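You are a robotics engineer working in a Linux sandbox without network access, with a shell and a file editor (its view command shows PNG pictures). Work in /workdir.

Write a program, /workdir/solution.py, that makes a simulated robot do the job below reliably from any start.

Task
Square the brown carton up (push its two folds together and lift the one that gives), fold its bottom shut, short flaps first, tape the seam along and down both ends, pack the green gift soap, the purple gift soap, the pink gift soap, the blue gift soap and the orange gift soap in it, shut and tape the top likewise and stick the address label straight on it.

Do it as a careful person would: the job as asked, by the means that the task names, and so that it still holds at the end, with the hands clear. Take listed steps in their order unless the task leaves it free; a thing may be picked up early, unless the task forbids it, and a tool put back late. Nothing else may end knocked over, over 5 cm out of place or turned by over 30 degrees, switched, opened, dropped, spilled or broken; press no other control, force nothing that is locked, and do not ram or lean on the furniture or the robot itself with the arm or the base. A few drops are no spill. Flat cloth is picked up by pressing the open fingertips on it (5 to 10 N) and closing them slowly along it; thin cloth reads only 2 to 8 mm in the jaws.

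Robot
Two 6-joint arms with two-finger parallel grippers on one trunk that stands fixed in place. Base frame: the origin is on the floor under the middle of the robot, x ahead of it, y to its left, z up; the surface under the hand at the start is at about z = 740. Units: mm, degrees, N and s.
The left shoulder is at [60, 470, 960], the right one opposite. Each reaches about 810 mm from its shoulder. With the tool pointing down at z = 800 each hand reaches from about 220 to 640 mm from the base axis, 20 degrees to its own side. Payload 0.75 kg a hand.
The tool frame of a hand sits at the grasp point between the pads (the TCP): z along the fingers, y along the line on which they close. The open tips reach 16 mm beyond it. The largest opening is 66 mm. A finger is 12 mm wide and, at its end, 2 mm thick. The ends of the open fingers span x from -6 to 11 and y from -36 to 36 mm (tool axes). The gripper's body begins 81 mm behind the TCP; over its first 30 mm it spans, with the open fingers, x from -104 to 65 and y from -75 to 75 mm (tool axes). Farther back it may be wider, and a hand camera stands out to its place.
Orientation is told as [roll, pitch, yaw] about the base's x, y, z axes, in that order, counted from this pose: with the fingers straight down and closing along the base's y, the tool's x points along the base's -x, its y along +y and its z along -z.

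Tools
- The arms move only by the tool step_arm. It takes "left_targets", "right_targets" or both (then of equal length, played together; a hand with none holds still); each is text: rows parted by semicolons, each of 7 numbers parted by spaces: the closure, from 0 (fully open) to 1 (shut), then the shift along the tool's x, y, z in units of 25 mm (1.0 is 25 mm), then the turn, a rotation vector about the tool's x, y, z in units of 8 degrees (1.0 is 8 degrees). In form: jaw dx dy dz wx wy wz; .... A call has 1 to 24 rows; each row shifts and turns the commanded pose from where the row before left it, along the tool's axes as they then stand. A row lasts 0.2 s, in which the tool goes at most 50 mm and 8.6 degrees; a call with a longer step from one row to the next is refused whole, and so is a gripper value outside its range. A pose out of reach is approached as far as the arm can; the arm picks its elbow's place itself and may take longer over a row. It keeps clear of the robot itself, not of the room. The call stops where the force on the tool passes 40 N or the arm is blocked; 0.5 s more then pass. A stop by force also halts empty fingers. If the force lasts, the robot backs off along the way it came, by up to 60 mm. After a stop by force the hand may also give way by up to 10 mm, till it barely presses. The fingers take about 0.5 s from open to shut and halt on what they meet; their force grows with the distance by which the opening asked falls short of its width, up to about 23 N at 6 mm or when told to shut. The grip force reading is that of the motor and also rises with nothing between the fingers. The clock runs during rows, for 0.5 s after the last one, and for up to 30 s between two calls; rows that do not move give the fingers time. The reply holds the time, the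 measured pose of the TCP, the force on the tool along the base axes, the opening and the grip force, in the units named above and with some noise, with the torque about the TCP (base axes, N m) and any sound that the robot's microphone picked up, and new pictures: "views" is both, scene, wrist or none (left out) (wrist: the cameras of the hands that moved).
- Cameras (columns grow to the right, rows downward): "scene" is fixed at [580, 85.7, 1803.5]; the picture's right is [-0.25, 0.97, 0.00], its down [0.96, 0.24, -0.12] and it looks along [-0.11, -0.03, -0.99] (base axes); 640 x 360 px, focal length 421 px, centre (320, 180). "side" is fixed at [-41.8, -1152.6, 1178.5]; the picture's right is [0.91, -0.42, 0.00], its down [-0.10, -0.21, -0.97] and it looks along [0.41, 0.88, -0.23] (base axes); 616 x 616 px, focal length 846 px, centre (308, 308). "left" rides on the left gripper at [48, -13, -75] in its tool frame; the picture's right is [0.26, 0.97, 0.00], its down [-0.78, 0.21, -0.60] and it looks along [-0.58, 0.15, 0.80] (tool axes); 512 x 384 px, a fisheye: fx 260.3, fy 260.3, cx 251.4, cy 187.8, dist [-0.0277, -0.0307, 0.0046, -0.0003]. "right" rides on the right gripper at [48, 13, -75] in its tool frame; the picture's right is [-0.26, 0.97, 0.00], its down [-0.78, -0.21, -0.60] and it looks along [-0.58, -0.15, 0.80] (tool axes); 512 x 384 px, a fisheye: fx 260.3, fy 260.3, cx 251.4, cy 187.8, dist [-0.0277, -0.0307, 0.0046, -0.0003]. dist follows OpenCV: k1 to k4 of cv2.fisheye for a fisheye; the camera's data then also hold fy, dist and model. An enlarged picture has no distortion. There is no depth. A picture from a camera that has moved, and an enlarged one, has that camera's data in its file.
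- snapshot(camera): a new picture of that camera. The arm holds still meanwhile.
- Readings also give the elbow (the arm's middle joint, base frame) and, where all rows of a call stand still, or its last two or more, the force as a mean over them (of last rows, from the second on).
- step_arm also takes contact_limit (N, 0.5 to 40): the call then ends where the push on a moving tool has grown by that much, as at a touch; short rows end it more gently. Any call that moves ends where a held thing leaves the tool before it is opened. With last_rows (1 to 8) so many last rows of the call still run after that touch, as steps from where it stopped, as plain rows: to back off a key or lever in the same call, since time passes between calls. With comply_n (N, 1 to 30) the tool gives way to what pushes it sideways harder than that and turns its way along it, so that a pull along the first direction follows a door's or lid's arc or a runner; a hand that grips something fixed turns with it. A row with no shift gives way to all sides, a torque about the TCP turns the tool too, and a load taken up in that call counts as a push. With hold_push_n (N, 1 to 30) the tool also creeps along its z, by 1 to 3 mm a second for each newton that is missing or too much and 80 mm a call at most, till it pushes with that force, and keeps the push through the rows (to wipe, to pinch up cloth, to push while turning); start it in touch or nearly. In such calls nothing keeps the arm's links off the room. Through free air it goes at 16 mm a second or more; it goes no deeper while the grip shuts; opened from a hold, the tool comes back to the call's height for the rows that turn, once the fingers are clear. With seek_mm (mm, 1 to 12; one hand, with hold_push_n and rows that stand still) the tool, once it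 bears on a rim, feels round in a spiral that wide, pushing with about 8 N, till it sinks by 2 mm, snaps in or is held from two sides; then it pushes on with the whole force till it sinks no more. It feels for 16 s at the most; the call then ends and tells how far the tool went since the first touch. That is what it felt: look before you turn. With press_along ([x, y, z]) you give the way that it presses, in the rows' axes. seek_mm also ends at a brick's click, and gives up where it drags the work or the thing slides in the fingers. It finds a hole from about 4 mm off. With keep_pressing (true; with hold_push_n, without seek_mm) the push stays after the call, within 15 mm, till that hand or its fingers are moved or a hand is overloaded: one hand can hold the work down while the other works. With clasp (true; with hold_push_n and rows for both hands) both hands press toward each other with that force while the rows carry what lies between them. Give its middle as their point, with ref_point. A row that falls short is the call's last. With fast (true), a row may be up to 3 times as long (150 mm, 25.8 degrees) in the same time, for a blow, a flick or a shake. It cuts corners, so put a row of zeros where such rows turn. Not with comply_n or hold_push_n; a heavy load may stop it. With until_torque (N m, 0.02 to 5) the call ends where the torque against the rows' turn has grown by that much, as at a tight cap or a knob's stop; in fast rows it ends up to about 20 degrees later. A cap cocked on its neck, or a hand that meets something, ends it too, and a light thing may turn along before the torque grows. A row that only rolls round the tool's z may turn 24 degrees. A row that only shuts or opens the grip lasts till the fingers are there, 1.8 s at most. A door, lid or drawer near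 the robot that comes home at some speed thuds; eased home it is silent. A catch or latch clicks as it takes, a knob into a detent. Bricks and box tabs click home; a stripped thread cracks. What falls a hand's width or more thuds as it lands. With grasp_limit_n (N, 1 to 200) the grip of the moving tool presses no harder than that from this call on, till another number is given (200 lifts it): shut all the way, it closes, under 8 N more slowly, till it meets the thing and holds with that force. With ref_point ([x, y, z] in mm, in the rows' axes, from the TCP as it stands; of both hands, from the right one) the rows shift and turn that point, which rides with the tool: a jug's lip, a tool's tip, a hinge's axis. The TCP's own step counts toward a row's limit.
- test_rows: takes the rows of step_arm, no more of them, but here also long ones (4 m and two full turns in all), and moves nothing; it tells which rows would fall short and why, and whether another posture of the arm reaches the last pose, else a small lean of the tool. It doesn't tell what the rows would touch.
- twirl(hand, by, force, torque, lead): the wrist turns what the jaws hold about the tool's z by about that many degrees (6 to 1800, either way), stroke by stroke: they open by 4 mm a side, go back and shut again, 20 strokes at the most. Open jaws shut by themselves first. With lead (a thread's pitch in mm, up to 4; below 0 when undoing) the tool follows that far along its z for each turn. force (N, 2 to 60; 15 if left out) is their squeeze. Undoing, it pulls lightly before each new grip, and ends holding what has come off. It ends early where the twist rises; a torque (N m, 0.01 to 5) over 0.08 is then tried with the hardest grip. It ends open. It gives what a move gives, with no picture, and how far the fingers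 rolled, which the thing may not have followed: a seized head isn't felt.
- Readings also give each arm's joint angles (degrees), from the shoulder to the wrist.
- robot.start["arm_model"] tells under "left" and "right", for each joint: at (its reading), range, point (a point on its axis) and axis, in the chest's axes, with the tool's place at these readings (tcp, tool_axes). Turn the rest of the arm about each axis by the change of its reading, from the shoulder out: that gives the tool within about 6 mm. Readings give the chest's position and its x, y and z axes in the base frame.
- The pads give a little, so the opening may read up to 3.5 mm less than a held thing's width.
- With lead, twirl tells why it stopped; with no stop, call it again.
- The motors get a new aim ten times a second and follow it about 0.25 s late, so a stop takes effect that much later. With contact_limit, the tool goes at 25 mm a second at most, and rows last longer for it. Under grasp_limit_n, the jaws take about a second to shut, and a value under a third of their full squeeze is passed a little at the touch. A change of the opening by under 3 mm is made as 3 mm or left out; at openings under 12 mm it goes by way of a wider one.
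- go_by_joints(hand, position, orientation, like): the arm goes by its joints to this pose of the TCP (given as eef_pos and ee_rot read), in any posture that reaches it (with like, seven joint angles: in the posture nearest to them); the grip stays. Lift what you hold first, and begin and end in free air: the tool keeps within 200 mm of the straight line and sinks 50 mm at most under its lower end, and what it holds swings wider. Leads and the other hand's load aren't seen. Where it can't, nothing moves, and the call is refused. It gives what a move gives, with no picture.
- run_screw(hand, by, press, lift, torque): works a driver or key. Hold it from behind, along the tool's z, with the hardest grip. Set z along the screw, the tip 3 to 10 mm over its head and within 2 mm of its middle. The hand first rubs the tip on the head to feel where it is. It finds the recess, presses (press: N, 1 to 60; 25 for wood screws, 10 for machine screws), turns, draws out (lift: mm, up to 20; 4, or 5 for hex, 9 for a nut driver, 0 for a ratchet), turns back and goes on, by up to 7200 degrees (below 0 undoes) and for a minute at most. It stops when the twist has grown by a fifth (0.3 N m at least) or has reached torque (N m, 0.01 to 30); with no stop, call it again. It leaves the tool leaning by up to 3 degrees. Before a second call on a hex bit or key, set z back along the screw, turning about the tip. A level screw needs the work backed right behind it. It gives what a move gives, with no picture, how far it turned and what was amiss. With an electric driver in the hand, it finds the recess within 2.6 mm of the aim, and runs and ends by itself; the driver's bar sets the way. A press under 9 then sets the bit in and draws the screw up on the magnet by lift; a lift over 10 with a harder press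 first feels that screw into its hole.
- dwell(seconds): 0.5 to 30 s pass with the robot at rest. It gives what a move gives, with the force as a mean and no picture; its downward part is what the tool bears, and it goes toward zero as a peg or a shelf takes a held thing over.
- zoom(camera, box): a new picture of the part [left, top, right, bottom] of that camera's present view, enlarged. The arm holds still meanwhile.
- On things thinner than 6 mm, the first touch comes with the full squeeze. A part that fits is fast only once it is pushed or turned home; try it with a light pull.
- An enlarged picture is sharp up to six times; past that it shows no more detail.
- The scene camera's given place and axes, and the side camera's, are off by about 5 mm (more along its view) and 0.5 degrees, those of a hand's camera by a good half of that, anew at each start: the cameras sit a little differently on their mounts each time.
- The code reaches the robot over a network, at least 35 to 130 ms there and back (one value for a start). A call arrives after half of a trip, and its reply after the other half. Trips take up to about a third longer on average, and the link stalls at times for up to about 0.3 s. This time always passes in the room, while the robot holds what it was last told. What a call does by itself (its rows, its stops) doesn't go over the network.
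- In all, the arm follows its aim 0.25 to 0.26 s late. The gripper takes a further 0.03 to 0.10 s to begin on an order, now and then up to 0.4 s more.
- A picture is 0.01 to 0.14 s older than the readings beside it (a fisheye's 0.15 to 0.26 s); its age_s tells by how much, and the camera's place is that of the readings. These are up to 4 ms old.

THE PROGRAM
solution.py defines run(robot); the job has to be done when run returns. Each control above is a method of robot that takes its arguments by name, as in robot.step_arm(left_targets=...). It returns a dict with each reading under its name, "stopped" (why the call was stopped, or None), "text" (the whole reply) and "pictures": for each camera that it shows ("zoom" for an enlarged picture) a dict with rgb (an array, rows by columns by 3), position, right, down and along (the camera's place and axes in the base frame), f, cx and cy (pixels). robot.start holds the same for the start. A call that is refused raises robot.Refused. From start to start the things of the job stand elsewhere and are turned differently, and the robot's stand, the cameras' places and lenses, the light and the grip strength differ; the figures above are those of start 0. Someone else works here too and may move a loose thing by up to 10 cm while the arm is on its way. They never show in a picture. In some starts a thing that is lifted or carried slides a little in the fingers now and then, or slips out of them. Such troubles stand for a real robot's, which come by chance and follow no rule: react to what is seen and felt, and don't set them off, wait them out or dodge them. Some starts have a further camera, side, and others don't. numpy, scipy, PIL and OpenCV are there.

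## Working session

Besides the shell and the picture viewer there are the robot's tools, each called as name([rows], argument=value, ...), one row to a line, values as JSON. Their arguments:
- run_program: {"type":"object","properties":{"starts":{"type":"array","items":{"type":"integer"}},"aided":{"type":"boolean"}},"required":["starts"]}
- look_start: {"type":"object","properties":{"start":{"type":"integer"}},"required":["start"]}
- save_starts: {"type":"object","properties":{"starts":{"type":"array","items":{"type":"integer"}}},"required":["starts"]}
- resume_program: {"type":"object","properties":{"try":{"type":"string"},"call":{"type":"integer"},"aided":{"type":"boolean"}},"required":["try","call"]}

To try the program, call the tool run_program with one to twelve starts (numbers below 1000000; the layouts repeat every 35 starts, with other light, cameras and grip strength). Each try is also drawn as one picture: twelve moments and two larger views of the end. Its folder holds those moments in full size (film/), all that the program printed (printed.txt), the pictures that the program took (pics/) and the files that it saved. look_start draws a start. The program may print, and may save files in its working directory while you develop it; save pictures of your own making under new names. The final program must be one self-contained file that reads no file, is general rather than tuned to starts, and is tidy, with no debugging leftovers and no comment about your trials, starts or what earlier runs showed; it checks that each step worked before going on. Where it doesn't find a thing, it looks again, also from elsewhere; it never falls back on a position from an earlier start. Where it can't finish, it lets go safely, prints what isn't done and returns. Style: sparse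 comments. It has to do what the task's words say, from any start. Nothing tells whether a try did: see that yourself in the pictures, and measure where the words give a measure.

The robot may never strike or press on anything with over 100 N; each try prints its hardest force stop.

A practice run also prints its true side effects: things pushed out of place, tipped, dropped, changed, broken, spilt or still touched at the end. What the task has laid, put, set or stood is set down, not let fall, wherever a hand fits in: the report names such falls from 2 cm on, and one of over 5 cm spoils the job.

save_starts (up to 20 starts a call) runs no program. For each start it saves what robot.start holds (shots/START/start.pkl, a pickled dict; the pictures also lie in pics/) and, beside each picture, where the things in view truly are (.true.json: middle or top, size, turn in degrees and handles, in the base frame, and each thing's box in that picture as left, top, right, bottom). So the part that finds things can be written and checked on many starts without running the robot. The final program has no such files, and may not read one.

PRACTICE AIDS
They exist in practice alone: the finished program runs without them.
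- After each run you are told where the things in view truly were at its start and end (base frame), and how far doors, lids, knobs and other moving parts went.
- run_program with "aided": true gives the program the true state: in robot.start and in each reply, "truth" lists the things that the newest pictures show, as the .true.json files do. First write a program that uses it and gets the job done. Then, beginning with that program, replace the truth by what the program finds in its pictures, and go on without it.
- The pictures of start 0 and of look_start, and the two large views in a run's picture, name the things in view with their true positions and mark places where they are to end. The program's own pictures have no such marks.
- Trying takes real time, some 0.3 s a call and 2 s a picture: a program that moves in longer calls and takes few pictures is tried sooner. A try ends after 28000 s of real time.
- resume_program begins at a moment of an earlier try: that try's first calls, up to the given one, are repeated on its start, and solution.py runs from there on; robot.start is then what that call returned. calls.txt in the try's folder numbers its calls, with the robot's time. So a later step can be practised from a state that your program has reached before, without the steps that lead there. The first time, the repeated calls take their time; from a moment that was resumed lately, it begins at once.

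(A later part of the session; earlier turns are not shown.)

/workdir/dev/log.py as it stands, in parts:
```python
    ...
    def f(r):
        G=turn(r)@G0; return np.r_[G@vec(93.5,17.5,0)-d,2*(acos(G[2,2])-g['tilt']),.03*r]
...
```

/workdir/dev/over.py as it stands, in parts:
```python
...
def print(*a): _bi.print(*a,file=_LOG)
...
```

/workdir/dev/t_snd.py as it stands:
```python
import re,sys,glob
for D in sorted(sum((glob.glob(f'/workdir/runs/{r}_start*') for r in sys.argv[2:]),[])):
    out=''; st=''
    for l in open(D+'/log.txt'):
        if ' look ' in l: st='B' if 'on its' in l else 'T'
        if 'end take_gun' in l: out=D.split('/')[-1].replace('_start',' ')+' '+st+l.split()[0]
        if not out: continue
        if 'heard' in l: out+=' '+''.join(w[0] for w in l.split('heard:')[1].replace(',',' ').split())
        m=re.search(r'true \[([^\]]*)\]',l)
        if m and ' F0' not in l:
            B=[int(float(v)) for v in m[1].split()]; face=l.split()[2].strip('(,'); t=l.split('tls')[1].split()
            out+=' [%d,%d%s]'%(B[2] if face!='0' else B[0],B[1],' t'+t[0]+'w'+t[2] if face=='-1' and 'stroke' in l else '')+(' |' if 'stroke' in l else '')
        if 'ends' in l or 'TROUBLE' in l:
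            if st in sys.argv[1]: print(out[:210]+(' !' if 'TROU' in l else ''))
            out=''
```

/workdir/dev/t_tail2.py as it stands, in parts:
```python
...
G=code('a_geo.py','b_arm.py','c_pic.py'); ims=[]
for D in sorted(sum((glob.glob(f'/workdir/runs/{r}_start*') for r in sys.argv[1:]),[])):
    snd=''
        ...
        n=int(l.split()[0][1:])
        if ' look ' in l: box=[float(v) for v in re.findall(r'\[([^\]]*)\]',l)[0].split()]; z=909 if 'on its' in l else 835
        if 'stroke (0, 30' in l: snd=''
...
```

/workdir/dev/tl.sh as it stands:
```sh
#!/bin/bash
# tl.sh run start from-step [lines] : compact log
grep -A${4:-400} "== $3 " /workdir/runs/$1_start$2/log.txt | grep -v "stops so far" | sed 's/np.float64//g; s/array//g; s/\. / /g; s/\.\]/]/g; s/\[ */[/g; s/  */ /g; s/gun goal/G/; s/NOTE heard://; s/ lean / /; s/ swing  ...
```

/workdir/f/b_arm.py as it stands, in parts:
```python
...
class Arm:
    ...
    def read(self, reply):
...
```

```bash
cd /workdir && dev/tl.sh 128 58 5 60 | grep -v FORCE | sed -n 8,34p; echo; dev/tl.sh 128 52 5 30 | grep -v FORCE | sed -n 8,20p; echo;  dev/tl.sh 128 53 5 60 | grep -v FORCE | sed -n 8,32p; echo; dev/tl.sh 128 49 5 40 | grep -v FORCE | sed -n 8,22p
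```

```text
#242 see -1 [-2 -0 0 3 2] 0.62 goal [-144 9 -47] [-147 7 -50] F0 g22.0 true [-146 8 -46] [-1 -1 -1] tls -50 4 -4
#243 see -1 [-2 -1 0 3 2] 0.61 goal [-144 9 -47] [-147 7 -50] F0 g22.0 true [-146 11 -45] [-2 -0 -1] tls -50 4 -4
#254 see -1 [-1 -0 0 4 1] 0.64 goal [-123 -3 -47] [-123 -2 -44] F5 g22.0 true [-123 1 -44] [-1 -1 1] tls -50 3 -2
#255  rip
#256  rip
#257 stroke (-1, -46, -2, 2) True 2 goal [-123 -0 -2] [-118 -1 1] F5 g22.3 true [-121 0 -4] [-1 -3 1] tls -49 4 -1
#259 see 0 [-2 -1 0 1 3] 0.56 goal [-95 3 31] [-90 3 28] F0 g22.0 true [-93 12 30] [-3 2 3] tls -22 1 -5
#267  rip
#270 see 0 [-1 -1 0 3 2] 0.53 goal [-99 2 8] [-111 -1 8] F5 g22.0 true [-105 -0 13] [-1 -1 -2] tls -22 -0 -1
#271  rip, rip
#272  rip, rip
#273 stroke (0, -97, 30, 4) True 5 goal [30 3 8] [19 1 5] F5 g22.3 true [29 1 14] [-0 1 -3] tls -23 -0 -1
#281 see 0 [-1 -1 0 3 1] 0.51 goal [28 2 8] [19 -0 5] F5 g22.3 true [31 0 13] [-0 1 -3] tls -24 -0 -1
#282  rip
#283  rip
#284 stroke (0, 30, 102, 2) True 2 goal [102 3 5] [93 4 5] F5 g22.3 true [105 -0 13] [1 0 -3] tls -24 -0 0
#286 see 0 [-1 1 0 1 1] 0.47 goal [107 3 34] [108 4 34] F0 g22.0 true [111 5 38] [-1 0 -1] tls -23 1 -1
#288 see 1 [-2 0 0 -2 1] 0.40 goal [143 3 -11] [145 4 -15] F0 g22.0 true [148 5 -16] [-2 0 -1] tls 54 13 4
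#296  rip
#299 see 1 [6 15 0 3 -1] 0.46 goal [128 -19 -15] [112 -14 -7] F6 g25.6 true [107 -11 -4] [5 14 1] tls 57 10 -4
#303  snap
#304 see 1 [5 15 0 0 -1] 0.41 goal [145 10 -13] [149 12 -16] F0 g25.2 true [151 14 -15] [5 15 0] tls 54 14 3
#321 gap 23.0 N 9.4 lag [0.8 -0.7 -0.8]
#324 end put_gun
#324 TROUBLE the roller has missed the carton ['tape:1454', 'run_tape:2020', 'run_tape:1519', 'stroke:2053'] l[311 594 1158] gap0.0 r[398 -262 923] ga
#326 w92 b[90 92 90 90] t[? 0 0 2]
#330 look on its [412 -76 69 92 90 90 90 90] moved [28 -32 19] w92 b[90 92 90 90] t[? ? 0 ?]

#258 see -1 [-1 0 0 4 -0] 0.53 goal [-144 4 -45] [-149 4 -46] F0 g22.0 true [-148 3 -41] [-1 1 -0] tls -50 4 -4
#259 see -1 [-1 0 0 4 -0] 0.53 goal [-144 5 -45] [-149 4 -46] F0 g22.0 true [-148 3 -41] [-1 1 -0] tls -50 4 -4
#270 see -1 [-0 0 0 4 -1] 0.55 goal [-124 -1 -46] [-124 -1 -44] F5 g22.0 true [-124 0 -42] [-1 0 0] tls -50 4 -3
#271  rip
#272  rip
#273 stroke (-1, -46, -2, 2) True 2 goal [-124 0 -2] [-122 0 1] F5 g22.0 true [-122 1 3] [-1 0 0] tls -50 5 -3
#275 see 0 [-0 -0 0 4 1] 0.43 goal [-97 4 30] [-92 4 29] F0 g22.0 true [-94 9 32] [-2 3 3] tls -22 1 -5
#284  rip
#285 see 0 [-0 -0 0 2 3] 0.41 goal [-95 3 3] [-122 -7 -8] F5 g22.0 true [-121 -7 -2] [-1 0 -0] tls -18 1 -1
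#286  rip
#290  snap
#297 gap 22.0 N 8.6 lag [-2.3 -0.8 -2.5]
#300 end put_gun

#253 see -1 [1 1 0 -1 -2] 0.54 goal [-141 -5 -44] [-140 -6 -47] F0 g21.8 true [-144 -7 -53] [-1 1 1] tls -50 0 -4
#254 see -1 [1 2 0 -1 -2] 0.57 goal [-139 -4 -41] [-139 -6 -44] F0 g21.8 true [-144 -7 -53] [-1 1 1] tls -50 -0 -4
#265 see -1 [2 -5 0 -1 -1] 0.49 goal [-124 -4 -47] [-121 -3 -46] F5 g22.6 true [-124 -4 -51] [1 -3 2] tls -50 0 -3
#267  rip
#273 see -1 [3 -6 0 -2 -1] 0.56 goal [-139 -2 -42] [-139 -4 -45] F0 g22.9 true [-141 -5 -49] [1 -4 2] tls -52 -3 -6
#284 see -1 [3 -6 0 -1 -1] 0.53 goal [-121 2 -42] [-121 3 -41] F4 g22.9 true [-123 2 -45] [1 -4 2] tls -52 -1 -6
#285  rip
#292 see -1 [3 -6 0 -2 -1] 0.57 goal [-139 -1 -42] [-138 -2 -44] F0 g22.9 true [-141 -4 -49] [2 -5 2] tls -51 -2 -5
#303 see -1 [3 -6 0 -1 -1] 0.52 goal [-120 1 -42] [-120 1 -40] F5 g22.9 true [-124 1 -47] [1 -5 3] tls -51 -1 -6
#305  rip
#306 stroke (-1, -46, -2, 2) False 3 goal [-120 -0 -2] [-116 -1 -2] F5 g23.3 true [-122 -3 -13] [2 -7 3] tls -48 1 -3
#308 see 0 [1 3 0 3 -4] 0.51 goal [-84 15 45] [-80 16 45] F0 g22.2 true [-89 12 32] [0 -2 2] tls -24 2 -6
#319 see 0 [1 -1 0 -1 -0] 0.48 goal [-100 1 -14] [-122 -13 -31] F5 g21.8 true [-120 -16 -33] [0 -0 -1] tls -17 1 3
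#324 see 0 [1 0 0 0 -0] 0.50 goal [-96 10 30] [-95 11 30] F0 g21.8 true [-99 14 25] [-1 2 3] tls -22 1 -6
#333 see 0 [3 4 0 -1 1] 0.53 goal [-87 7 17] [-94 3 15] F5 g22.6 true [-95 6 14] [0 5 -2] tls -26 0 -5
#335  snap
#341 see 0 [1 -1 0 -1 1] 0.48 goal [-108 11 22] [-108 12 21] F0 g21.8 true [-109 12 19] [0 1 1] tls -19 4 -0
#350 see 0 [3 6 0 1 -1] 0.59 goal [-86 9 12] [-96 7 11] F7 g24.1 true [-90 11 14] [0 9 -2] tls -29 -2 -10
#355 see 0 [2 -1 0 -1 0] 0.48 goal [-109 5 20] [-107 3 20] F0 g21.8 true [-105 0 18] [1 -0 -1] tls -19 4 3
#366 see 0 [2 6 0 1 -1] 0.58 goal [-87 7 11] [-93 4 11] F7 g24.1 true [-86 6 15] [0 9 -2] tls -30 -2 -9
#374 see 0 [2 -1 0 -1 1] 0.47 goal [-107 6 20] [-109 4 19] F0 g21.8 true [-109 1 17] [1 -0 -1] tls -19 4 3
#385 see 0 [3 6 0 0 -0] 0.59 goal [-85 6 12] [-94 3 11] F8 g24.1 true [-90 7 14] [-0 10 -1] tls -29 -2 -10
#388 stroke (0, -97, 30, 4) False 0 goal [30 5 11] [10 4 11] F8 g23.7 true [17 12 16] [-0 10 -1] tls -22 3 -5
#399 gap 22.2 N 8.9 lag [0.4 -0.5 0.2]
#402 end put_gun

#266 see -1 [-0 -0 0 -2 2] 0.47 goal [-139 1 -47] [-143 -2 -54] F0 g21.6 true [-142 3 -55] [-0 0 0] tls -50 4 -4
#267 see -1 [-0 -1 0 -1 2] 0.48 goal [-140 1 -48] [-143 -2 -55] F0 g21.6 true [-141 5 -53] [-1 1 0] tls -50 4 -5
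#278 see -1 [0 -4 0 -2 3] 0.48 goal [-127 -2 -47] [-127 0 -49] F5 g22.0 true [-124 2 -45] [1 -1 0] tls -51 3 -3
#279  rip
#280  rip
#281 stroke (-1, -46, -2, 2) True 2 goal [-127 -0 -2] [-124 1 -0] F5 g22.0 true [-123 2 0] [1 -2 1] tls -50 4 -3
#283 see 0 [0 -0 0 -2 1] 0.39 goal [-90 3 39] [-80 7 39] F0 g22.0 true [-84 7 33] [1 -3 -1] tls -24 -0 -0
#294 see 0 [-0 0 0 -3 2] 0.35 goal [-94 6 15] [-104 4 15] F5 g22.0 true [-102 5 14] [0 -0 -2] tls -23 1 -2
#295  snap, rip
#296  rip, rip
#301  snap
#302 see 0 [-0 0 0 -3 3] 0.38 goal [-98 3 28] [-99 2 27] F0 g22.0 true [-99 9 26] [-1 1 0] tls -23 1 -2
#313 see 0 [-1 1 0 -3 2] 0.34 goal [-95 4 13] [-100 0 13] F7 g22.0 true [-96 4 15] [-0 2 -2] tls -23 -0 -2
#314  rip, rip
#315  rip, rip
```

```bash
cd /workdir; diff bak/124/f_gun.py bak/126/f_gun.py | head -120; grep -n "stroke(" bak/12[46]/g_job.py
```

```text
34c34
<         """The state is the turn about the tool's y and z, and a shift."""
---
>         """The state is the turn about the tool's y and z, how far the handle has slid out, and a level shift."""
36c36
<         self.arm.tip = self.axes @ (ROLLER - GUN_GRIP) + state[2:] @ self.arm.rot
---
>         self.arm.tip = self.axes @ (ROLLER - GUN_GRIP - UP * state[2]) + state[3:] @ self.arm.rot[:2]
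45c45,46
<             return np.einsum("sij,qkj->sqki", axes, GUN_FACES - GUN_GRIP) + (tcp + states[:, 2:])[:, None, None]
---
>             grip = tcp - axes[..., 2] * states[:, 2:3] + states[:, 3:] @ np.eye(2, 3)
>             return np.einsum("sij,qkj->sqki", axes, GUN_FACES - GUN_GRIP) + grip[:, None, None]
47,48d47
<         if not 15 < self.arm.gap < 30:
<             raise Trouble("the gun slipped")
50c49,50
<         pry, doubt = (self.state[1], 2) if face else (self.pried() / 3, self.pried() / 3 + 2)
---
>         nod, pry, slide = self.state[:3]
>         pry, doubt = (pry, 2) if face else (self.pried() / 3, self.pried() / 3 + 2)
52,54c52,57
<         state, score = edges.fit(shape, vec(self.state[0], pry, 0, 0, 0), vec(15, doubt, 4, 4, 0), vec(2, 2, 1, 1, 1))
<         if score > .25:
<             self.believe(state)
---
>         fits = [edges.fit(shape, vec(nod, pry, slide + more, 0, 0), vec(15, doubt, .7 * more, 4, 4), vec(2, 2, 1, 1, 1))
>                 for more in (0, 16)]
>         state, score = fits[int(fits[1][1] > 1.3 * fits[0][1])]
>         if score < .22 or not 15 < self.arm.gap < 30:
>             raise Trouble("the gun slipped")
>         self.believe(state)
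134a138,140
>         self.see(FIRST_END)
>         if self.state[2] > 10:
>             raise Trouble("the gun hangs by the fingertips")
bak/124/g_job.py:339:        if gun.stroke(FIRST_END, -46, -2, 0 if FIRST_END in ends else 2):
bak/124/g_job.py:342:        if not gun.stroke(SEAM, -99, 30, 4):
bak/124/g_job.py:348:        gun.stroke(SEAM, 30, 102, 2)
bak/124/g_job.py:350:        if gun.stroke(LAST_END, -12, -60, 0 if LAST_END in ends else 2):
bak/126/g_job.py:351:        if gun.stroke(FIRST_END, -46, -2, 0 if FIRST_END in ends else 2):
bak/126/g_job.py:354:        if not gun.stroke(SEAM, -99, 30, 4):
bak/126/g_job.py:360:        gun.stroke(SEAM, 30, 102, 2)
bak/126/g_job.py:362:        if gun.stroke(LAST_END, -12, -60, 0 if LAST_END in ends else 2):
```

```bash
cd /workdir/dev && python3 t_snd.py B 124 126 | cut -c1-200; echo; python3 t_snd.py T 126 128 | cut -c1-200
```

```text
124 103 B#261 [-46,3] r r [-4,-3 t-47w-2] | r [-95,0] rr rr [21,8] | r [23,-3] r r [92,9] | r [-13,-1] r r [-55,2] | s
124 35 B#240 [-49,55] [-50,55] [-49,58] [-7,58 t-49w-16] | [-97,57] [-95,52] [-84,57] [-89,51] [36,50] | !
124 35 B#416 [-52,3] r r [-9,4 t-49w-3] | r r [-81,2] rr rr [43,-5] | [44,-5] r r [118,-4] | r [-13,-2] r r [-61,1] | s
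124 44 B#250 [-42,4] r r [1,4 t-50w-2] | r [-106,5] rr rr [18,-4] | [18,-4] r r [94,-3] | r [-6,-9] [-7,-1] [-5,0] r r [-4,1] r [-51,2] | s
124 50 B#245 [-51,-1] r r [-9,0 t-50w-2] | r [-93,3] rr rr [35,-7] | [36,-7] rr r [119,-6] | r [-15,-7] r r [-57,-11] | s
124 51 B#227 [-46,-3] r r [-3,-4 t-49w-1] | r [-95,-9] rr rr [23,-7] | [25,-7] [26,1] r r [93,-1] | r [-21,-12] r r [-20,-3] r [-65,-3] | s
124 54 B#227 [-51,-2] r r [-18,-8 t-44w-1] | r [-110,-5] r rr [19,-7] | [20,-4] rr r [97,-7] | r [-17,-11] r [-20,0] [-65,3] |
124 60 B#225 [-49,2] r r [-5,-1 t-50w-3] | r [-95,-7] rr rr [25,-4] | [26,-9] [26,2] r r [93,4] | r [-15,-1] r [-63,-6] | s
124 63 B#242 [-51,5] r r [-10,2 t-49w-2] | r [-91,0] rr rr [23,-11] | [25,-8] r r r [13,4] r r [90,2] | r [-14,-6] rr [-66,-1] | s
124 66 B#240 r [-44,-2] r r [-2,2 t-49w-3] | r [-109,-4] rr rr [18,1] | [19,-3] r r [92,2] | r [-5,-6] r r [-56,-4] | s
124 97 B#234 [-47,1] r r [-4,3 t-50w-3] | r [-92,-5] rr rr [24,-7] | [23,-4] r r [106,0] | r [-13,-2] r r [-61,-7] | s
126 35 B#242 [-48,4] r r [-3,3 t-50w-2] | r [-92,-3] rr rr [35,-5] | [39,-8] r [40,1] r r [39,0] [100,-6] | s [-11,-8] [-11,-2] [-12,-4] [-10,-1] r r [-61,0] | s
126 35 B#433 [-47,2] r r [-6,6 t-49w-3] | r [-94,-4] rr rr [38,-5] | r [39,-3] r r [103,-6] | [-18,-14] [-16,-4] [-68,-1] | s
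126 36 B#252 [-50,0] r r [-4,0 t-50w-2] | r [-94,-5] rr rr [22,-6] | [24,-6] r [17,11] r r [93,1] | r [-12,0] r [-59,3] | s
126 37 B#258 [-46,0] r r [-6,4 t-50w-3] | r [-92,-1] rr rr [36,-8] | [36,-12] [36,0] [37,-4] [106,-7] | s [-9,-9] [-12,-2] [-10,0] [-60,1] |
126 37 B#447 [-49,0] r r [-7,2 t-50w-2] | r [-95,-7] rr rr [26,-10] | [29,-14] r r [32,-1] [37,2] [105,-14] | s r [-12,-10] [-14,-5] [-11,-3] [-59,-3] | s
126 37 B#634 [-50,0] r r [-6,4 t-50w-3] | r [-97,-3] rr rr [29,-4] | [32,-8] r r [93,-11] | [-15,-11] r [-14,-3] [-16,-2] r r [-63,1] | s
126 38 B#250 [-44,0] r r [-2,3 t-49w-3] | r [-124,-20] [-124,-11] s !
126 38 B#354 [-46,1] r r [-1,0 t-51w-0] | r [-102,-4] rr rr [20,-6] | r [21,-5] r rr [93,1] | r [-10,-2] [-13,-4] [-14,-8] [-61,-4] | s
126 38 B#501 [-48,-2] r r [1,-1 t-51w-0] | r [-101,-8] rr rr [22,-7] | [24,-11] r r [95,-5] | r [-11,-5] [-12,-7] [-10,-7] [-59,-8] | s
126 38 B#652 [-49,-2] r r [-6,-1 t-49w-0] | r s !
126 38 B#732 [-48,-5] r r [-2,-3 t-51w1] | r [-98,-6] rr rr [19,0] | [22,-4] r r [93,1] | r [-16,-5] [-15,-6] r [-16,-8] [-69,-5] | s
126 38 B#881 r [-45,-3] r r [-3,-2 t-50w0] | r [-97,-10] rr rr [22,-6] | [26,-10] r r [95,-4] | r [-12,-3] r r [-60,-5] | s
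126 45 B#250 [-52,2] r r [-8,3 t-50w-2] | r [-100,-2] rr rr [18,-2] | r [21,-7] r r [106,-4] | r [-15,3] [-16,-3] [-16,-6] [-16,-7] [-66,-7] | s
126 45 B#410 [-54,2] r r [-10,5 t-49w-3] | r [-106,-2] rr rr [18,-5] | [18,2] rr r [100,-2] | r [-15,2] [-18,4] r [-20,3] r [-66,4] | s
126 45 B#561 [-57,2] r [-15,0 t-49w-2] | r [-104,-4] rr rr [17,3] | [20,-6] rr r [96,-1] | r [-18,3] r [-73,1] |
126 47 B#248 [-46,-1] r r [-3,-1 t-50w-2] | r [-103,-3] rr rr [26,-4] | [29,-4] r [26,-11] [28,-9] [85,-14] | s [-9,0] [-9,-4] [-8,-4] [-59,0] |
126 47 B#438 [-47,-2] r [-4,-1 t-50w-2] | r s !
126 47 B#520 [-47,0] r r [-4,-4 t-50w-2] | r s !
126 47 B#601 [-46,-3] r r [1,-3 t-51w-3] | r [-98,0] rr rr [21,-9] | [21,-5] [28,-8] [30,-16] [31,-21] [99,-36] | s !
126 47 B#756 [-46,-1] r r [-1,-1 t-50w-3] | r [-102,-1] rr rr [18,1] | [18,-4] r r [85,-5] | r [-10,-5] r r [-60,0] | s
126 48 B#261 [-46,3] r r [0,3 t-51w-2] | r [-105,3] rr rr [19,4] | [20,4] r r [92,3] | r [-18,10] [-14,0] [-13,4] [-16,-1] [-65,0] | s
126 48 B#422 [-51,1] r r [-6,4 t-50w-3] | r [-103,2] rr rr [18,2] | r [22,-3] r r [93,5] | r r [-13,-1] [-13,2] r [-14,0] r r [-63,3] | s
126 63 B#242 [-48,2] r r [-5,5 t-50w-3] | r [-89,-4] s !
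126 63 B#332 [-50,3] r r [-7,1 t-49w-1] | r [-95,-6] rr rr [21,-7] | r [22,-7] r [17,1] r r [91,3] | r [-18,-4] r [-63,-2] | s
126 67 B#246 [-48,5] r r [-8,3 t-49w-2] | r [-94,-5] rr rr [19,-13] | [20,-13] r r [17,1] r r [94,2] | r [-14,-4] [-16,0] [-14,2] r [-62,1] | s
126 67 B#406 [-53,-1] r r [-13,6 t-48w-4] | r r r [-87,-6] r rr [22,-10] | [20,-11] [28,-3] r r [99,3] | r [-23,-5] r [-71,-4] |
126 97 B#245 [-47,0] r r [-5,5 t-50w-2] | r [-104,-2] rr rr [23,-5] | [26,-9] r r [97,0] | r [-14,1] [-15,-1] [-12,-1] [-67,-1] | s
126 97 B#394 [-48,-2] r r [-4,1 t-49w-2] | r [-104,-7] rr rr [23,-10] | [25,-10] r r [103,0] | r [-13,-7] [-13,-4] r [-11,1] r r [-65,1] | s
126 99 B#290 [-43,-4] r r [1,-3 t-50w-2] | r [-99,-9] r s r [-93,-8] r r [-98,-9] r [15,-10] | s !
126 99 B#411 [-45,-1] r r [-1,-4 t-50w-0] | r [-101,-8] rr rr [21,-11] | [21,-12] r [20,1] s !
126 99 B#533 [-48,-6] r r [-4,-2 t-50w1] | r r [-91,-6] r r [-89,-6] r r [-88,-10] s [18,-13] | !
126 99 B#659 [-49,-7] r r [-4,-1 t-50w1] | r [-96,-6] rr rr [25,-16] | [28,-13] [20,-11] s !

126 36 T#690 r [-54,0] sr [-12,3 t-49w0] | r r [-96,-5] s !
126 36 T#784 r [-52,-2] sr r [-10,2 t-49w1] | r [-96,-3] rr rr [23,0] | [23,-2] r r [95,5] | r [-17,-4] rr sr [-67,-4] | s
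126 37 T#1063 r [-50,-1] sr r [-7,0 t-49w2] | r [-106,-3] rr rr [20,1] | [20,-3] r rr [103,-5] | r r [-18,-9] rr sr [-67,-9] | rs
126 38 T#1285 r [-49,-4] sr r [-7,-3 t-49w-1] | r [-105,-4] rr rr [17,6] | [18,-3] r r [93,3] | r [-15,-4] r sr [-63,-8] | s
126 45 T#974 r [-54,3] rsr r [-15,2 t-48w1] | r [-102,-4] rr rr [24,-1] | [24,6] r r [97,0] | r [-27,2] rsr r [-77,1] | r
126 47 T#1164 r sr [-45,0] r r [-6,-1 t-49w-1] | r r [-92,0] r rr [19,-4] | [21,-7] r r [93,-4] | r [-16,-8] [-12,-3] sr [-60,-1] | s
126 63 T#749 r [-50,4] r r r [-52,2] [-11,4 t-48w1] | [-92,1] s [-104,2] !
126 63 T#884 r [-49,1] [-43,5] [-46,1] [-8,2 t-48w1] | [-100,-2] s [-105,3] !
126 63 T#1041 r [-53,-1] [-54,-3] [-51,9] r [-56,1] [-14,-1 t-49w2] | [-95,-1] s [-90,1] [-89,-1] [28,7] | !
126 63 T#1217 r [-55,2] r [-16,1 t-48w2] | [-93,4] s [-93,6] [-88,5] [30,9] | !
126 67 T#963 r [-50,-5] sr [-29,-4 t-47w0] | r s !
126 67 T#1043 r [-51,0] sr r [-12,1 t-49w-2] | r [-101,-8] rr rr [14,1] | [15,1] r r [28,3] r r [90,3] | r [-11,-3] r rsr [-63,-5] | s
126 97 T#834 r [-47,3] sr r [-5,3 t-50w2] | r [-102,1] rr rr [22,1] | [23,5] r r [95,0] | r r [-15,-4] r sr [-64,-6] | s
128 40 T#717 r [-52,5] sr r [-11,5 t-46w-2] | r r [-88,4] rr rr [26,2] | [25,5] r r [92,1] | r [-12,-1] r rsr [-63,2] | s
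128 46 T#740 r [-45,4] r sr s r [-43,2] rsr r [-4,1 t-47w-0] | r [-96,3] rr rr [18,-5] | [20,-9] r r [102,-3] | r [-15,-10] r rsr [-56,1] | s
128 49 T#1050 r [-51,3] sr r [-11,-2 t-44w-5] | r r [-91,-3] rr rr [34,-2] | [34,-2] r r [104,-2] | r [-10,-6] r rsr [-64,-10] | s
128 56 T#680 r [-41,0] r r [7,3 t-51w-3] | r [-101,6] rr rr [21,-6] | [22,-5] r r [93,-1] | r [-15,3] [-13,-2] r rsr [-61,-2] | s
128 69 T#911 r [-47,-3] sr sr [-47,-2] sr r [7,-5 t-52w1] | r [-89,-4] rr rr [28,-9] | [28,-3] r r [94,-1] | r [-16,-7] r rsr [-63,-2] | s
128 99 T#1014 r [-45,-1] sr r [-4,2 t-49w0] | r [-101,-2] rr rr [22,4] | [22,4] [22,-7] r r [89,-2] | r [-10,1] r rsr [-60,1] | s
128 99 T#1146 r [-44,0] r r [-2,3 t-49w0] | r [-102,-2] rr rr [17,-4] | r [18,4] r r [92,-3] | r [-12,0] r rsr [-65,-2] | s
128 99 T#1258 rsr [-46,-1] r r [-2,2 t-50w-0] | r [-102,0] rr rr [20,8] | [22,3] [20,-10] r r [95,-10] | r [-12,-1] r rsr [-61,1] | s
128 99 T#1392 r [-45,1] r r [1,3 t-49w1] | [-101,2] rr rr [17,-3] | [19,3] [25,-8] r r [89,-7] | r [-7,3] r rsr [-57,2] | s
128 99 T#1521 r sr [-46,-1] sr r [-6,2 t-47w1] | r [-100,0] rr rr [22,-2] | [22,-3] r r [89,-2] | r [-7,3] r rsr [-59,0] | s
128 99 T#1636 r [-43,0] r r [3,4 t-49w0] | [-102,2] rr rr [19,6] | [18,6] [28,-4] r r [93,-6] | r [-7,2] r rsr [-57,1] | s
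128 99 T#1770 r [-44,2] r r [7,6 t-50w-0] | [-102,4] rr rr [19,-4] | [20,-5] r r [95,2] | r [-8,2] r rsr [-62,2] | s
128 99 T#1886 r [-43,0] r r [3,5 t-49w-0] | [-102,1] rr rr [17,2] | [17,2] [24,-9] r rr [91,-5] | r [-8,3] r rsr [-57,2] | s
128 99 T#2019 r [-45,0] r r [-4,3 t-48w1] | [-100,8] s [-97,-8] rr s [-95,-11] r rr [19,-11] | s !
128 99 T#2141 r [-45,-1] r r [1,2 t-50w0] | [-102,-3] s [-91,5] [-94,-8] r s r [-100,-8] rr rr [17,-6] | [19,-10] r r [93,-7] | r [-10,-1] r rsr [-60,1] | s
128 99 T#2307 r [-46,5] r [-3,4 t-49w1] | r [-101,4] rr rr [21,0] | [21,0] r r [90,7] | r [-10,1] r rsr [-62,0] | s
128 99 T#2423 r [-49,2] sr r [-7,3 t-48w1] | [-101,5] s [-98,-7] r [-95,2] r rr [13,-11] | [13,-11] r rr [87,-2] | r [-8,0] r rsr [-59,-2] | s
```

```bash
cd /workdir/dev && cat > t_land.py <<'E'
"t_land.py face runs: roller before and after the first landing on a face"
import re,sys,glob,numpy as np
face=sys.argv[1]
for D in sorted(sum((glob.glob(f'/workdir/runs/{r}_start*') for r in sys.argv[2:]),[])):
    L=open(D+'/log.txt').read().split('\n'); prev=None; done=True; N=''; cnt=0
    for l in L:
        if ' look ' in l: st='B' if 'on its' in l else 'T'
        if ' gap ' in l and ' N ' in l: N=l.split()[4]
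        if 'end take_gun' in l: done=False; prev=None; cnt+=1
        if f' see {face} ' in l and not done and cnt<5:
            B=[np.array([float(v) for v in b.split()]).round().astype(int) for b in re.findall(r'\[([^\]]*)\]',l)]
            if len(B)<5: continue
            g=re.search(r'F(\d+) g([\d.]+)',l)
            if ' F0' in l: prev=B,g[2]
            elif prev:
                done=True; f=lambda v:'%4d%4d%4d'%tuple(v)
                print(D.split('/')[-1].replace('_start',' ').ljust(7),st,N,'|',f(prev[0][2]),' e',f(prev[0][3]-prev[0][2]),'| F'+g[1],'g%+.1f'%(float(g[2])-float(prev[1])),'goal',f(B[1]),' read',f(B[2]),' e',f(B[3]-B[2]),' true',f(B[3]),l.split('tls')[1])
E
python3 t_land.py 0 126 128
```

```text
126 35  B 23.4 |  -95  -1  33  e   -4   2  -2 | F5 g+1.4 goal -101   1   6  read -110  -2   3  e   18  -1  13  true  -92  -3  16  -29 -0 -2
126 35  B 24.2 |  -95   1  31  e   -5   1  -2 | F5 g+0.9 goal -102   1   6  read -109  -3   5  e   15  -1  10  true  -94  -4  15  -27 -0 -2
126 36  B 28.1 |  -98   2  36  e   -3  -4  -4 | F5 g+0.6 goal  -91  -2  13  read  -98  -6  11  e    4   1   2  true  -94  -5  13  -27 -0 -3
126 36  T 27.8 |  -95   1  34  e   -4  -4  -5 | F5 g+0.3 goal  -90  -4  15  read  -96  -7  15  e    0   2  -2  true  -96  -5  13  -26 -0 -2
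126 36  T 28.1 | -100   0  31  e   -4   1  -4 | F5 g+0.3 goal  -93  -4  15  read  -97  -7  14  e    1   4  -1  true  -96  -3  13  -25 -0 -3
126 37  B 28.2 |  -94   3  33  e   -5   6  -1 | F5 g+0.8 goal -100   3   7  read -105   2   5  e   13  -3   9  true  -92  -1  14  -27 -0 -2
126 37  B 27.4 |  -95   2  34  e   -5   5  -6 | F5 g+0.4 goal  -96  -1  13  read -101  -2  12  e    6  -5   3  true  -95  -7  15  -27 -1 -1
126 37  B 27.1 |  -94   3  32  e   -6   8  -2 | F5 g+0.8 goal  -99   2  10  read -106   1   8  e    9  -4   5  true  -97  -3  13  -26 -0 -1
126 37  T 27.6 |  -92   0  36  e   -6   1  -5 | F5 g+0.0 goal  -95  -2  14  read -104  -1  14  e   -2  -2   0  true -106  -3  14  -23 -0 -2
126 38  B 32.2 |  -94   2  30  e   -2   3  -1 | F5 g+0.0 goal  -99   1  -6  read -122 -13 -25  e   -2  -7   0  true -124 -20 -25  -17 -0 3
126 38  B 32.5 |  -89   2  31  e   -4   0  -3 | F5 g+0.3 goal  -96  -1  15  read -101  -4  14  e   -1   0   0  true -102  -4  14  -23 -0 -3
126 38  B 32.4 |  -91   2  31  e   -3   1  -1 | F5 g+0.3 goal  -95  -1  11  read -103  -3   9  e    2  -5   6  true -101  -8  15  -24 -0 -2
126 45  B 33.2 |  -97   3  34  e   -5   5  -7 | F5 g+0.3 goal  -94  -2  17  read  -99  -5  17  e   -1   3  -2  true -100  -2  15  -24 -1 -4
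126 45  B 32.5 |  -94   3  35  e   -8   6  -8 | F5 g+0.0 goal  -95  -3  18  read -103  -7  18  e   -3   5  -4  true -106  -2  14  -22 -1 -5
126 45  B 32.6 |  -91  -1  33  e   -9   2 -14 | F5 g+0.0 goal  -98  -2  24  read -103  -5  24  e   -1   1 -10  true -104  -4  14  -22 -0 -1
126 45  T 32.9 |  -95   1  32  e   -7   1  -9 | F5 g+0.0 goal  -96  -3  17  read -103  -4  17  e    1   0  -3  true -102  -4  14  -23 -1 -2
126 47  B 25.4 |  -92  -2  33  e   -7   2  -1 | F5 g+0.3 goal  -98   0   8  read -106  -3   5  e    3   0   9  true -103  -3  14  -26 0 -4
126 47  B 25.7 |  -89   5  34  e   -4  -3   1 | F5 g+0.3 goal  -90  -3  10  read  -97  -6   8  e   -1   6   6  true  -98   0  14  -26 -1 -5
126 48  B 31.5 |  -88   3  35  e   -5  -2  -5 | F5 g+0.0 goal -101  -1  18  read -105  -4  17  e    0   7  -2  true -105   3  15  -21 0 -4
126 48  B 31.5 |  -95   4  28  e    1  -2   1 | F5 g+0.0 goal  -95  -1  11  read -102  -3  11  e   -1   5   3  true -103   2  14  -23 -1 -6
126 63  B 26.7 |  -97   3  34  e   -1   3  -3 | F5 g+1.1 goal  -86  -6  15  read  -91  -9  13  e    2   5   1  true  -89  -4  14  -28 -0 -1
126 63  B 27.1 | -102   2  31  e   -1  -2  -5 | F5 g+0.6 goal  -91  -3  18  read  -97  -6  16  e    2   0   0  true  -95  -6  16  -25 -0 -0
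126 63  T 26.7 |  -84   5  44  e   -8  -4 -13 | F5 g-0.5 goal  -91  -5  19  read  -94  -5  19  e    2   6  -5  true  -92   1  14  -24 1 -1
126 63  T 26.4 |  -76   7  42  e   -7   5  -5 | F5 g+0.0 goal  -96  -1  15  read -100  -1  15  e    0  -1  -2  true -100  -2  13  -23 2 1
126 67  B 25.8 |  -99   1  33  e   -5  -4  -5 | F5 g+0.6 goal  -87  -4  17  read  -94  -6  14  e    0   1   0  true  -94  -5  14  -26 -0 -1
126 67  B 25.9 |  -95   4  34  e   -5  -3 -15 | F5 g+1.5 goal  -87  -6  24  read  -90  -6  23  e    3   0  -9  true  -87  -6  14  -28 -0 -0
126 67  T 25.6 |  -93   3  36  e   -7  -3 -11 | F5 g+0.3 goal  -88  -4  23  read  -94  -5  22  e   -7  -3  -9  true -101  -8  13  -23 -0 1
126 97  B 33.3 |  -94   3  30  e   -3   5  -2 | F5 g+0.2 goal  -98  -3  11  read -107  -6  11  e    3   4   3  true -104  -2  14  -23 0 -3
126 97  B 32.4 |  -90   3  33  e   -4   2  -3 | F5 g+0.2 goal  -97  -1  13  read -106  -6  11  e    2  -1   3  true -104  -7  14  -23 -0 -1
126 97  T 32.5 |  -95   2  33  e   -2   2  -4 | F5 g+0.0 goal  -96  -1  13  read -104  -4  13  e    2   5   2  true -102   1  15  -23 0 -3
126 99  B 29.5 |  -95   3  34  e   -3  -8   2 | F5 g+0.4 goal  -94   2  10  read -100  -3   9  e    1  -6   6  true  -99  -9  15  -24 -0 -1
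126 99  B 29.7 |  -93   0  31  e   -3  -3   2 | F5 g+0.4 goal  -94  -1  11  read -100  -3  10  e   -1  -5   3  true -101  -8  13  -23 -0 -1
126 99  B 30.2 |  -91  -2  31  e   -2   1   1 | F5 g+1.1 goal  -88   2  13  read  -91  -2  10  e    0  -4   5  true  -91  -6  15  -27 -0 -2
126 99  B 29.7 |  -92  -3  33  e   -4   1  -2 | F5 g+0.8 goal  -93   1  12  read  -98  -1  11  e    2  -5   4  true  -96  -6  15  -25 -0 -2
128 39  B 24.8 |  -89   2  30  e   -2   1  -1 | F5 g+0.4 goal  -94   4  10  read -101   1  10  e    6  -3   5  true  -95  -2  15  -24 -0 -2
128 40  B 21.5 |  -82  10  37  e  -10   5  -9 | F5 g-0.3 goal  -94   2  16  read -100  -2  16  e   -3  -3  -3  true -103  -5  13  -21 1 2
128 40  T 21.9 |  -82   8  42  e  -10   1 -13 | F5 g+1.0 goal  -89   2  20  read  -94  -1  19  e    6   5   1  true  -88   4  20  -27 1 -1
128 43  B 28.3 |  -88   7  35  e   -9   9  -4 | F5 g+0.0 goal  -95   2  14  read -101   0  14  e    0   6   3  true -101   6  17  -23 0 -4
128 43  B 28.2 |  -83   6  36  e   -6   0  -4 | F5 g+0.0 goal -101   2  15  read -109  -5  14  e    8  -2   4  true -101  -7  18  -19 3 -2
128 46  B 22.8 |  -89   8  32  e   -5   2  -1 | F5 g-0.2 goal  -95   4  10  read -102   0  10  e    0  -5   4  true -102  -5  14  -22 1 2
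128 46  T 22.9 |  -83  14  39  e   -6  -1  -4 | F5 g+0.4 goal  -88   1  13  read  -96  -1  11  e    0   4   4  true  -96   3  15  -25 -0 -3
128 49  B 32.3 |  -80   7  39  e   -4   0  -6 | F5 g+0.0 goal  -94   6  15  read -104   4  15  e    2   1  -1  true -102   5  14  -23 1 -2
128 49  B 32.4 |  -84   5  39  e   -5   4  -7 | F5 g-0.4 goal  -94   3  18  read -100  -2  18  e    5   8  -3  true  -95   6  15  -23 0 -5
128 49  B 32.8 |  -90   3  35  e   -2   9  -6 | F5 g+0.8 goal  -95   5  13  read -103   4  11  e   13   4   3  true  -90   8  14  -27 -1 -4
128 49  T 32.7 |  -93   2  38  e   -6  -2  -7 | F5 g+0.4 goal  -97   3  16  read -100   0  14  e    9  -3   2  true  -91  -3  16  -25 -1 -2
128 52  B 27.3 |  -92   4  29  e   -2   5   3 | F5 g+0.0 goal  -95   3   3  read -122  -7  -8  e    1   0   6  true -121  -7  -2  -18 1 -1
128 52  B 26.8 |  -93   4  34  e   -3  -3   3 | F5 g-0.4 goal  -93   2  12  read -100   1  11  e   -1   1   4  true -101   2  15  -23 0 -4
128 52  B 27.0 |  -92   4  34  e   -6   3   0 | F5 g+0.0 goal  -95   2  12  read -102   1  12  e   -1   0   2  true -103   1  14  -22 0 -4
128 53  B 21.1 |  -80  16  45  e   -9  -4 -13 | F5 g-0.4 goal -100   1 -14  read -122 -13 -31  e    2  -3  -2  true -120 -16 -33  -17 1 3
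128 53  B 20.5 |  -85  13  45  e  -12  -9 -15 | F5 g-0.3 goal  -79   4  24  read  -87   3  21  e   -5   2  -7  true  -92   5  14  -25 -0 -6
128 53  B 21.2 |  -81   9  36  e   -7   0  -6 | F5 g+1.5 goal  -80   1  11  read  -83   0  11  e    1   1   5  true  -82   1  16  -30 -2 -7
128 53  B 20.7 |  -83   8  35  e   -5  -4  -5 | F5 g+1.5 goal  -80   3  15  read  -88   1  12  e   -2   0   2  true  -90   1  14  -28 -0 -5
128 56  B 32.7 |  -91   5  34  e   -2   4   1 | F5 g+0.0 goal  -92   1  10  read -102  -1   9  e    4   2   6  true  -98   1  15  -24 -0 -2
128 56  T 32.5 |  -91   4  35  e   -4  -1   1 | F5 g+0.0 goal  -93   0  10  read -101  -2   9  e    0   8   5  true -101   6  14  -24 -1 -5
128 58  B 21.7 |  -90   3  28  e   -3   9   2 | F5 g+0.0 goal  -99   2   8  read -111  -1   8  e    6   1   5  true -105   0  13  -22 -0 -1
128 58  B 21.8 |  -73   3  49  e   -8   0  -6 | F5 g-0.7 goal  -94   9  22  read -105   0  22  e    3   3  -1  true -102   3  21  -16 6 -11
128 63  B 26.8 |  -95   8  31  e   -2   0  -4 | F5 g+0.3 goal  -94  -1  13  read -100  -5  13  e    1   7   1  true  -99   2  14  -23 0 -3
128 69  B 21.6 |  -90   5  31  e   -2  -5  -1 | F5 g+1.3 goal  -93   4   3  read  -97  -2   1  e   13  -6  14  true  -84  -8  15  -28 -0 -1
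128 69  B 21.5 |  -87   5  34  e   -3  -1  -4 | F5 g+0.4 goal  -92   4  15  read  -96  -3  12  e    3  -4   2  true  -93  -7  14  -25 -0 -2
128 69  T 22.0 |  -72  10  50  e   -6  -1  -9 | F5 g-0.5 goal  -90   2  19  read  -94  -1  17  e    5  -3   0  true  -89  -4  17  -25 -1 -4
128 99  B 30.0 |  -94   6  32  e   -5   2   2 | F5 g+0.0 goal  -97   3   6  read -109   1   4  e    7   0  10  true -102   1  14  -25 0 -4
128 99  T 29.5 |  -94   7  32  e   -4  -1   1 | F5 g+0.4 goal  -92   5  15  read -100   1  14  e   -1  -3   4  true -101  -2  18  -24 -0 -2
128 99  T 30.0 |  -89   5  32  e   -5   0   1 | F5 g+0.4 goal  -93   6  16  read -100   4  15  e   -2  -6   4  true -102  -2  19  -23 1 1
128 99  T 29.7 |  -91   6  29  e   -6  -1   2 | F5 g+0.0 goal  -96   5  14  read -101   2  14  e   -1  -2   5  true -102   0  19  -23 1 -1
```

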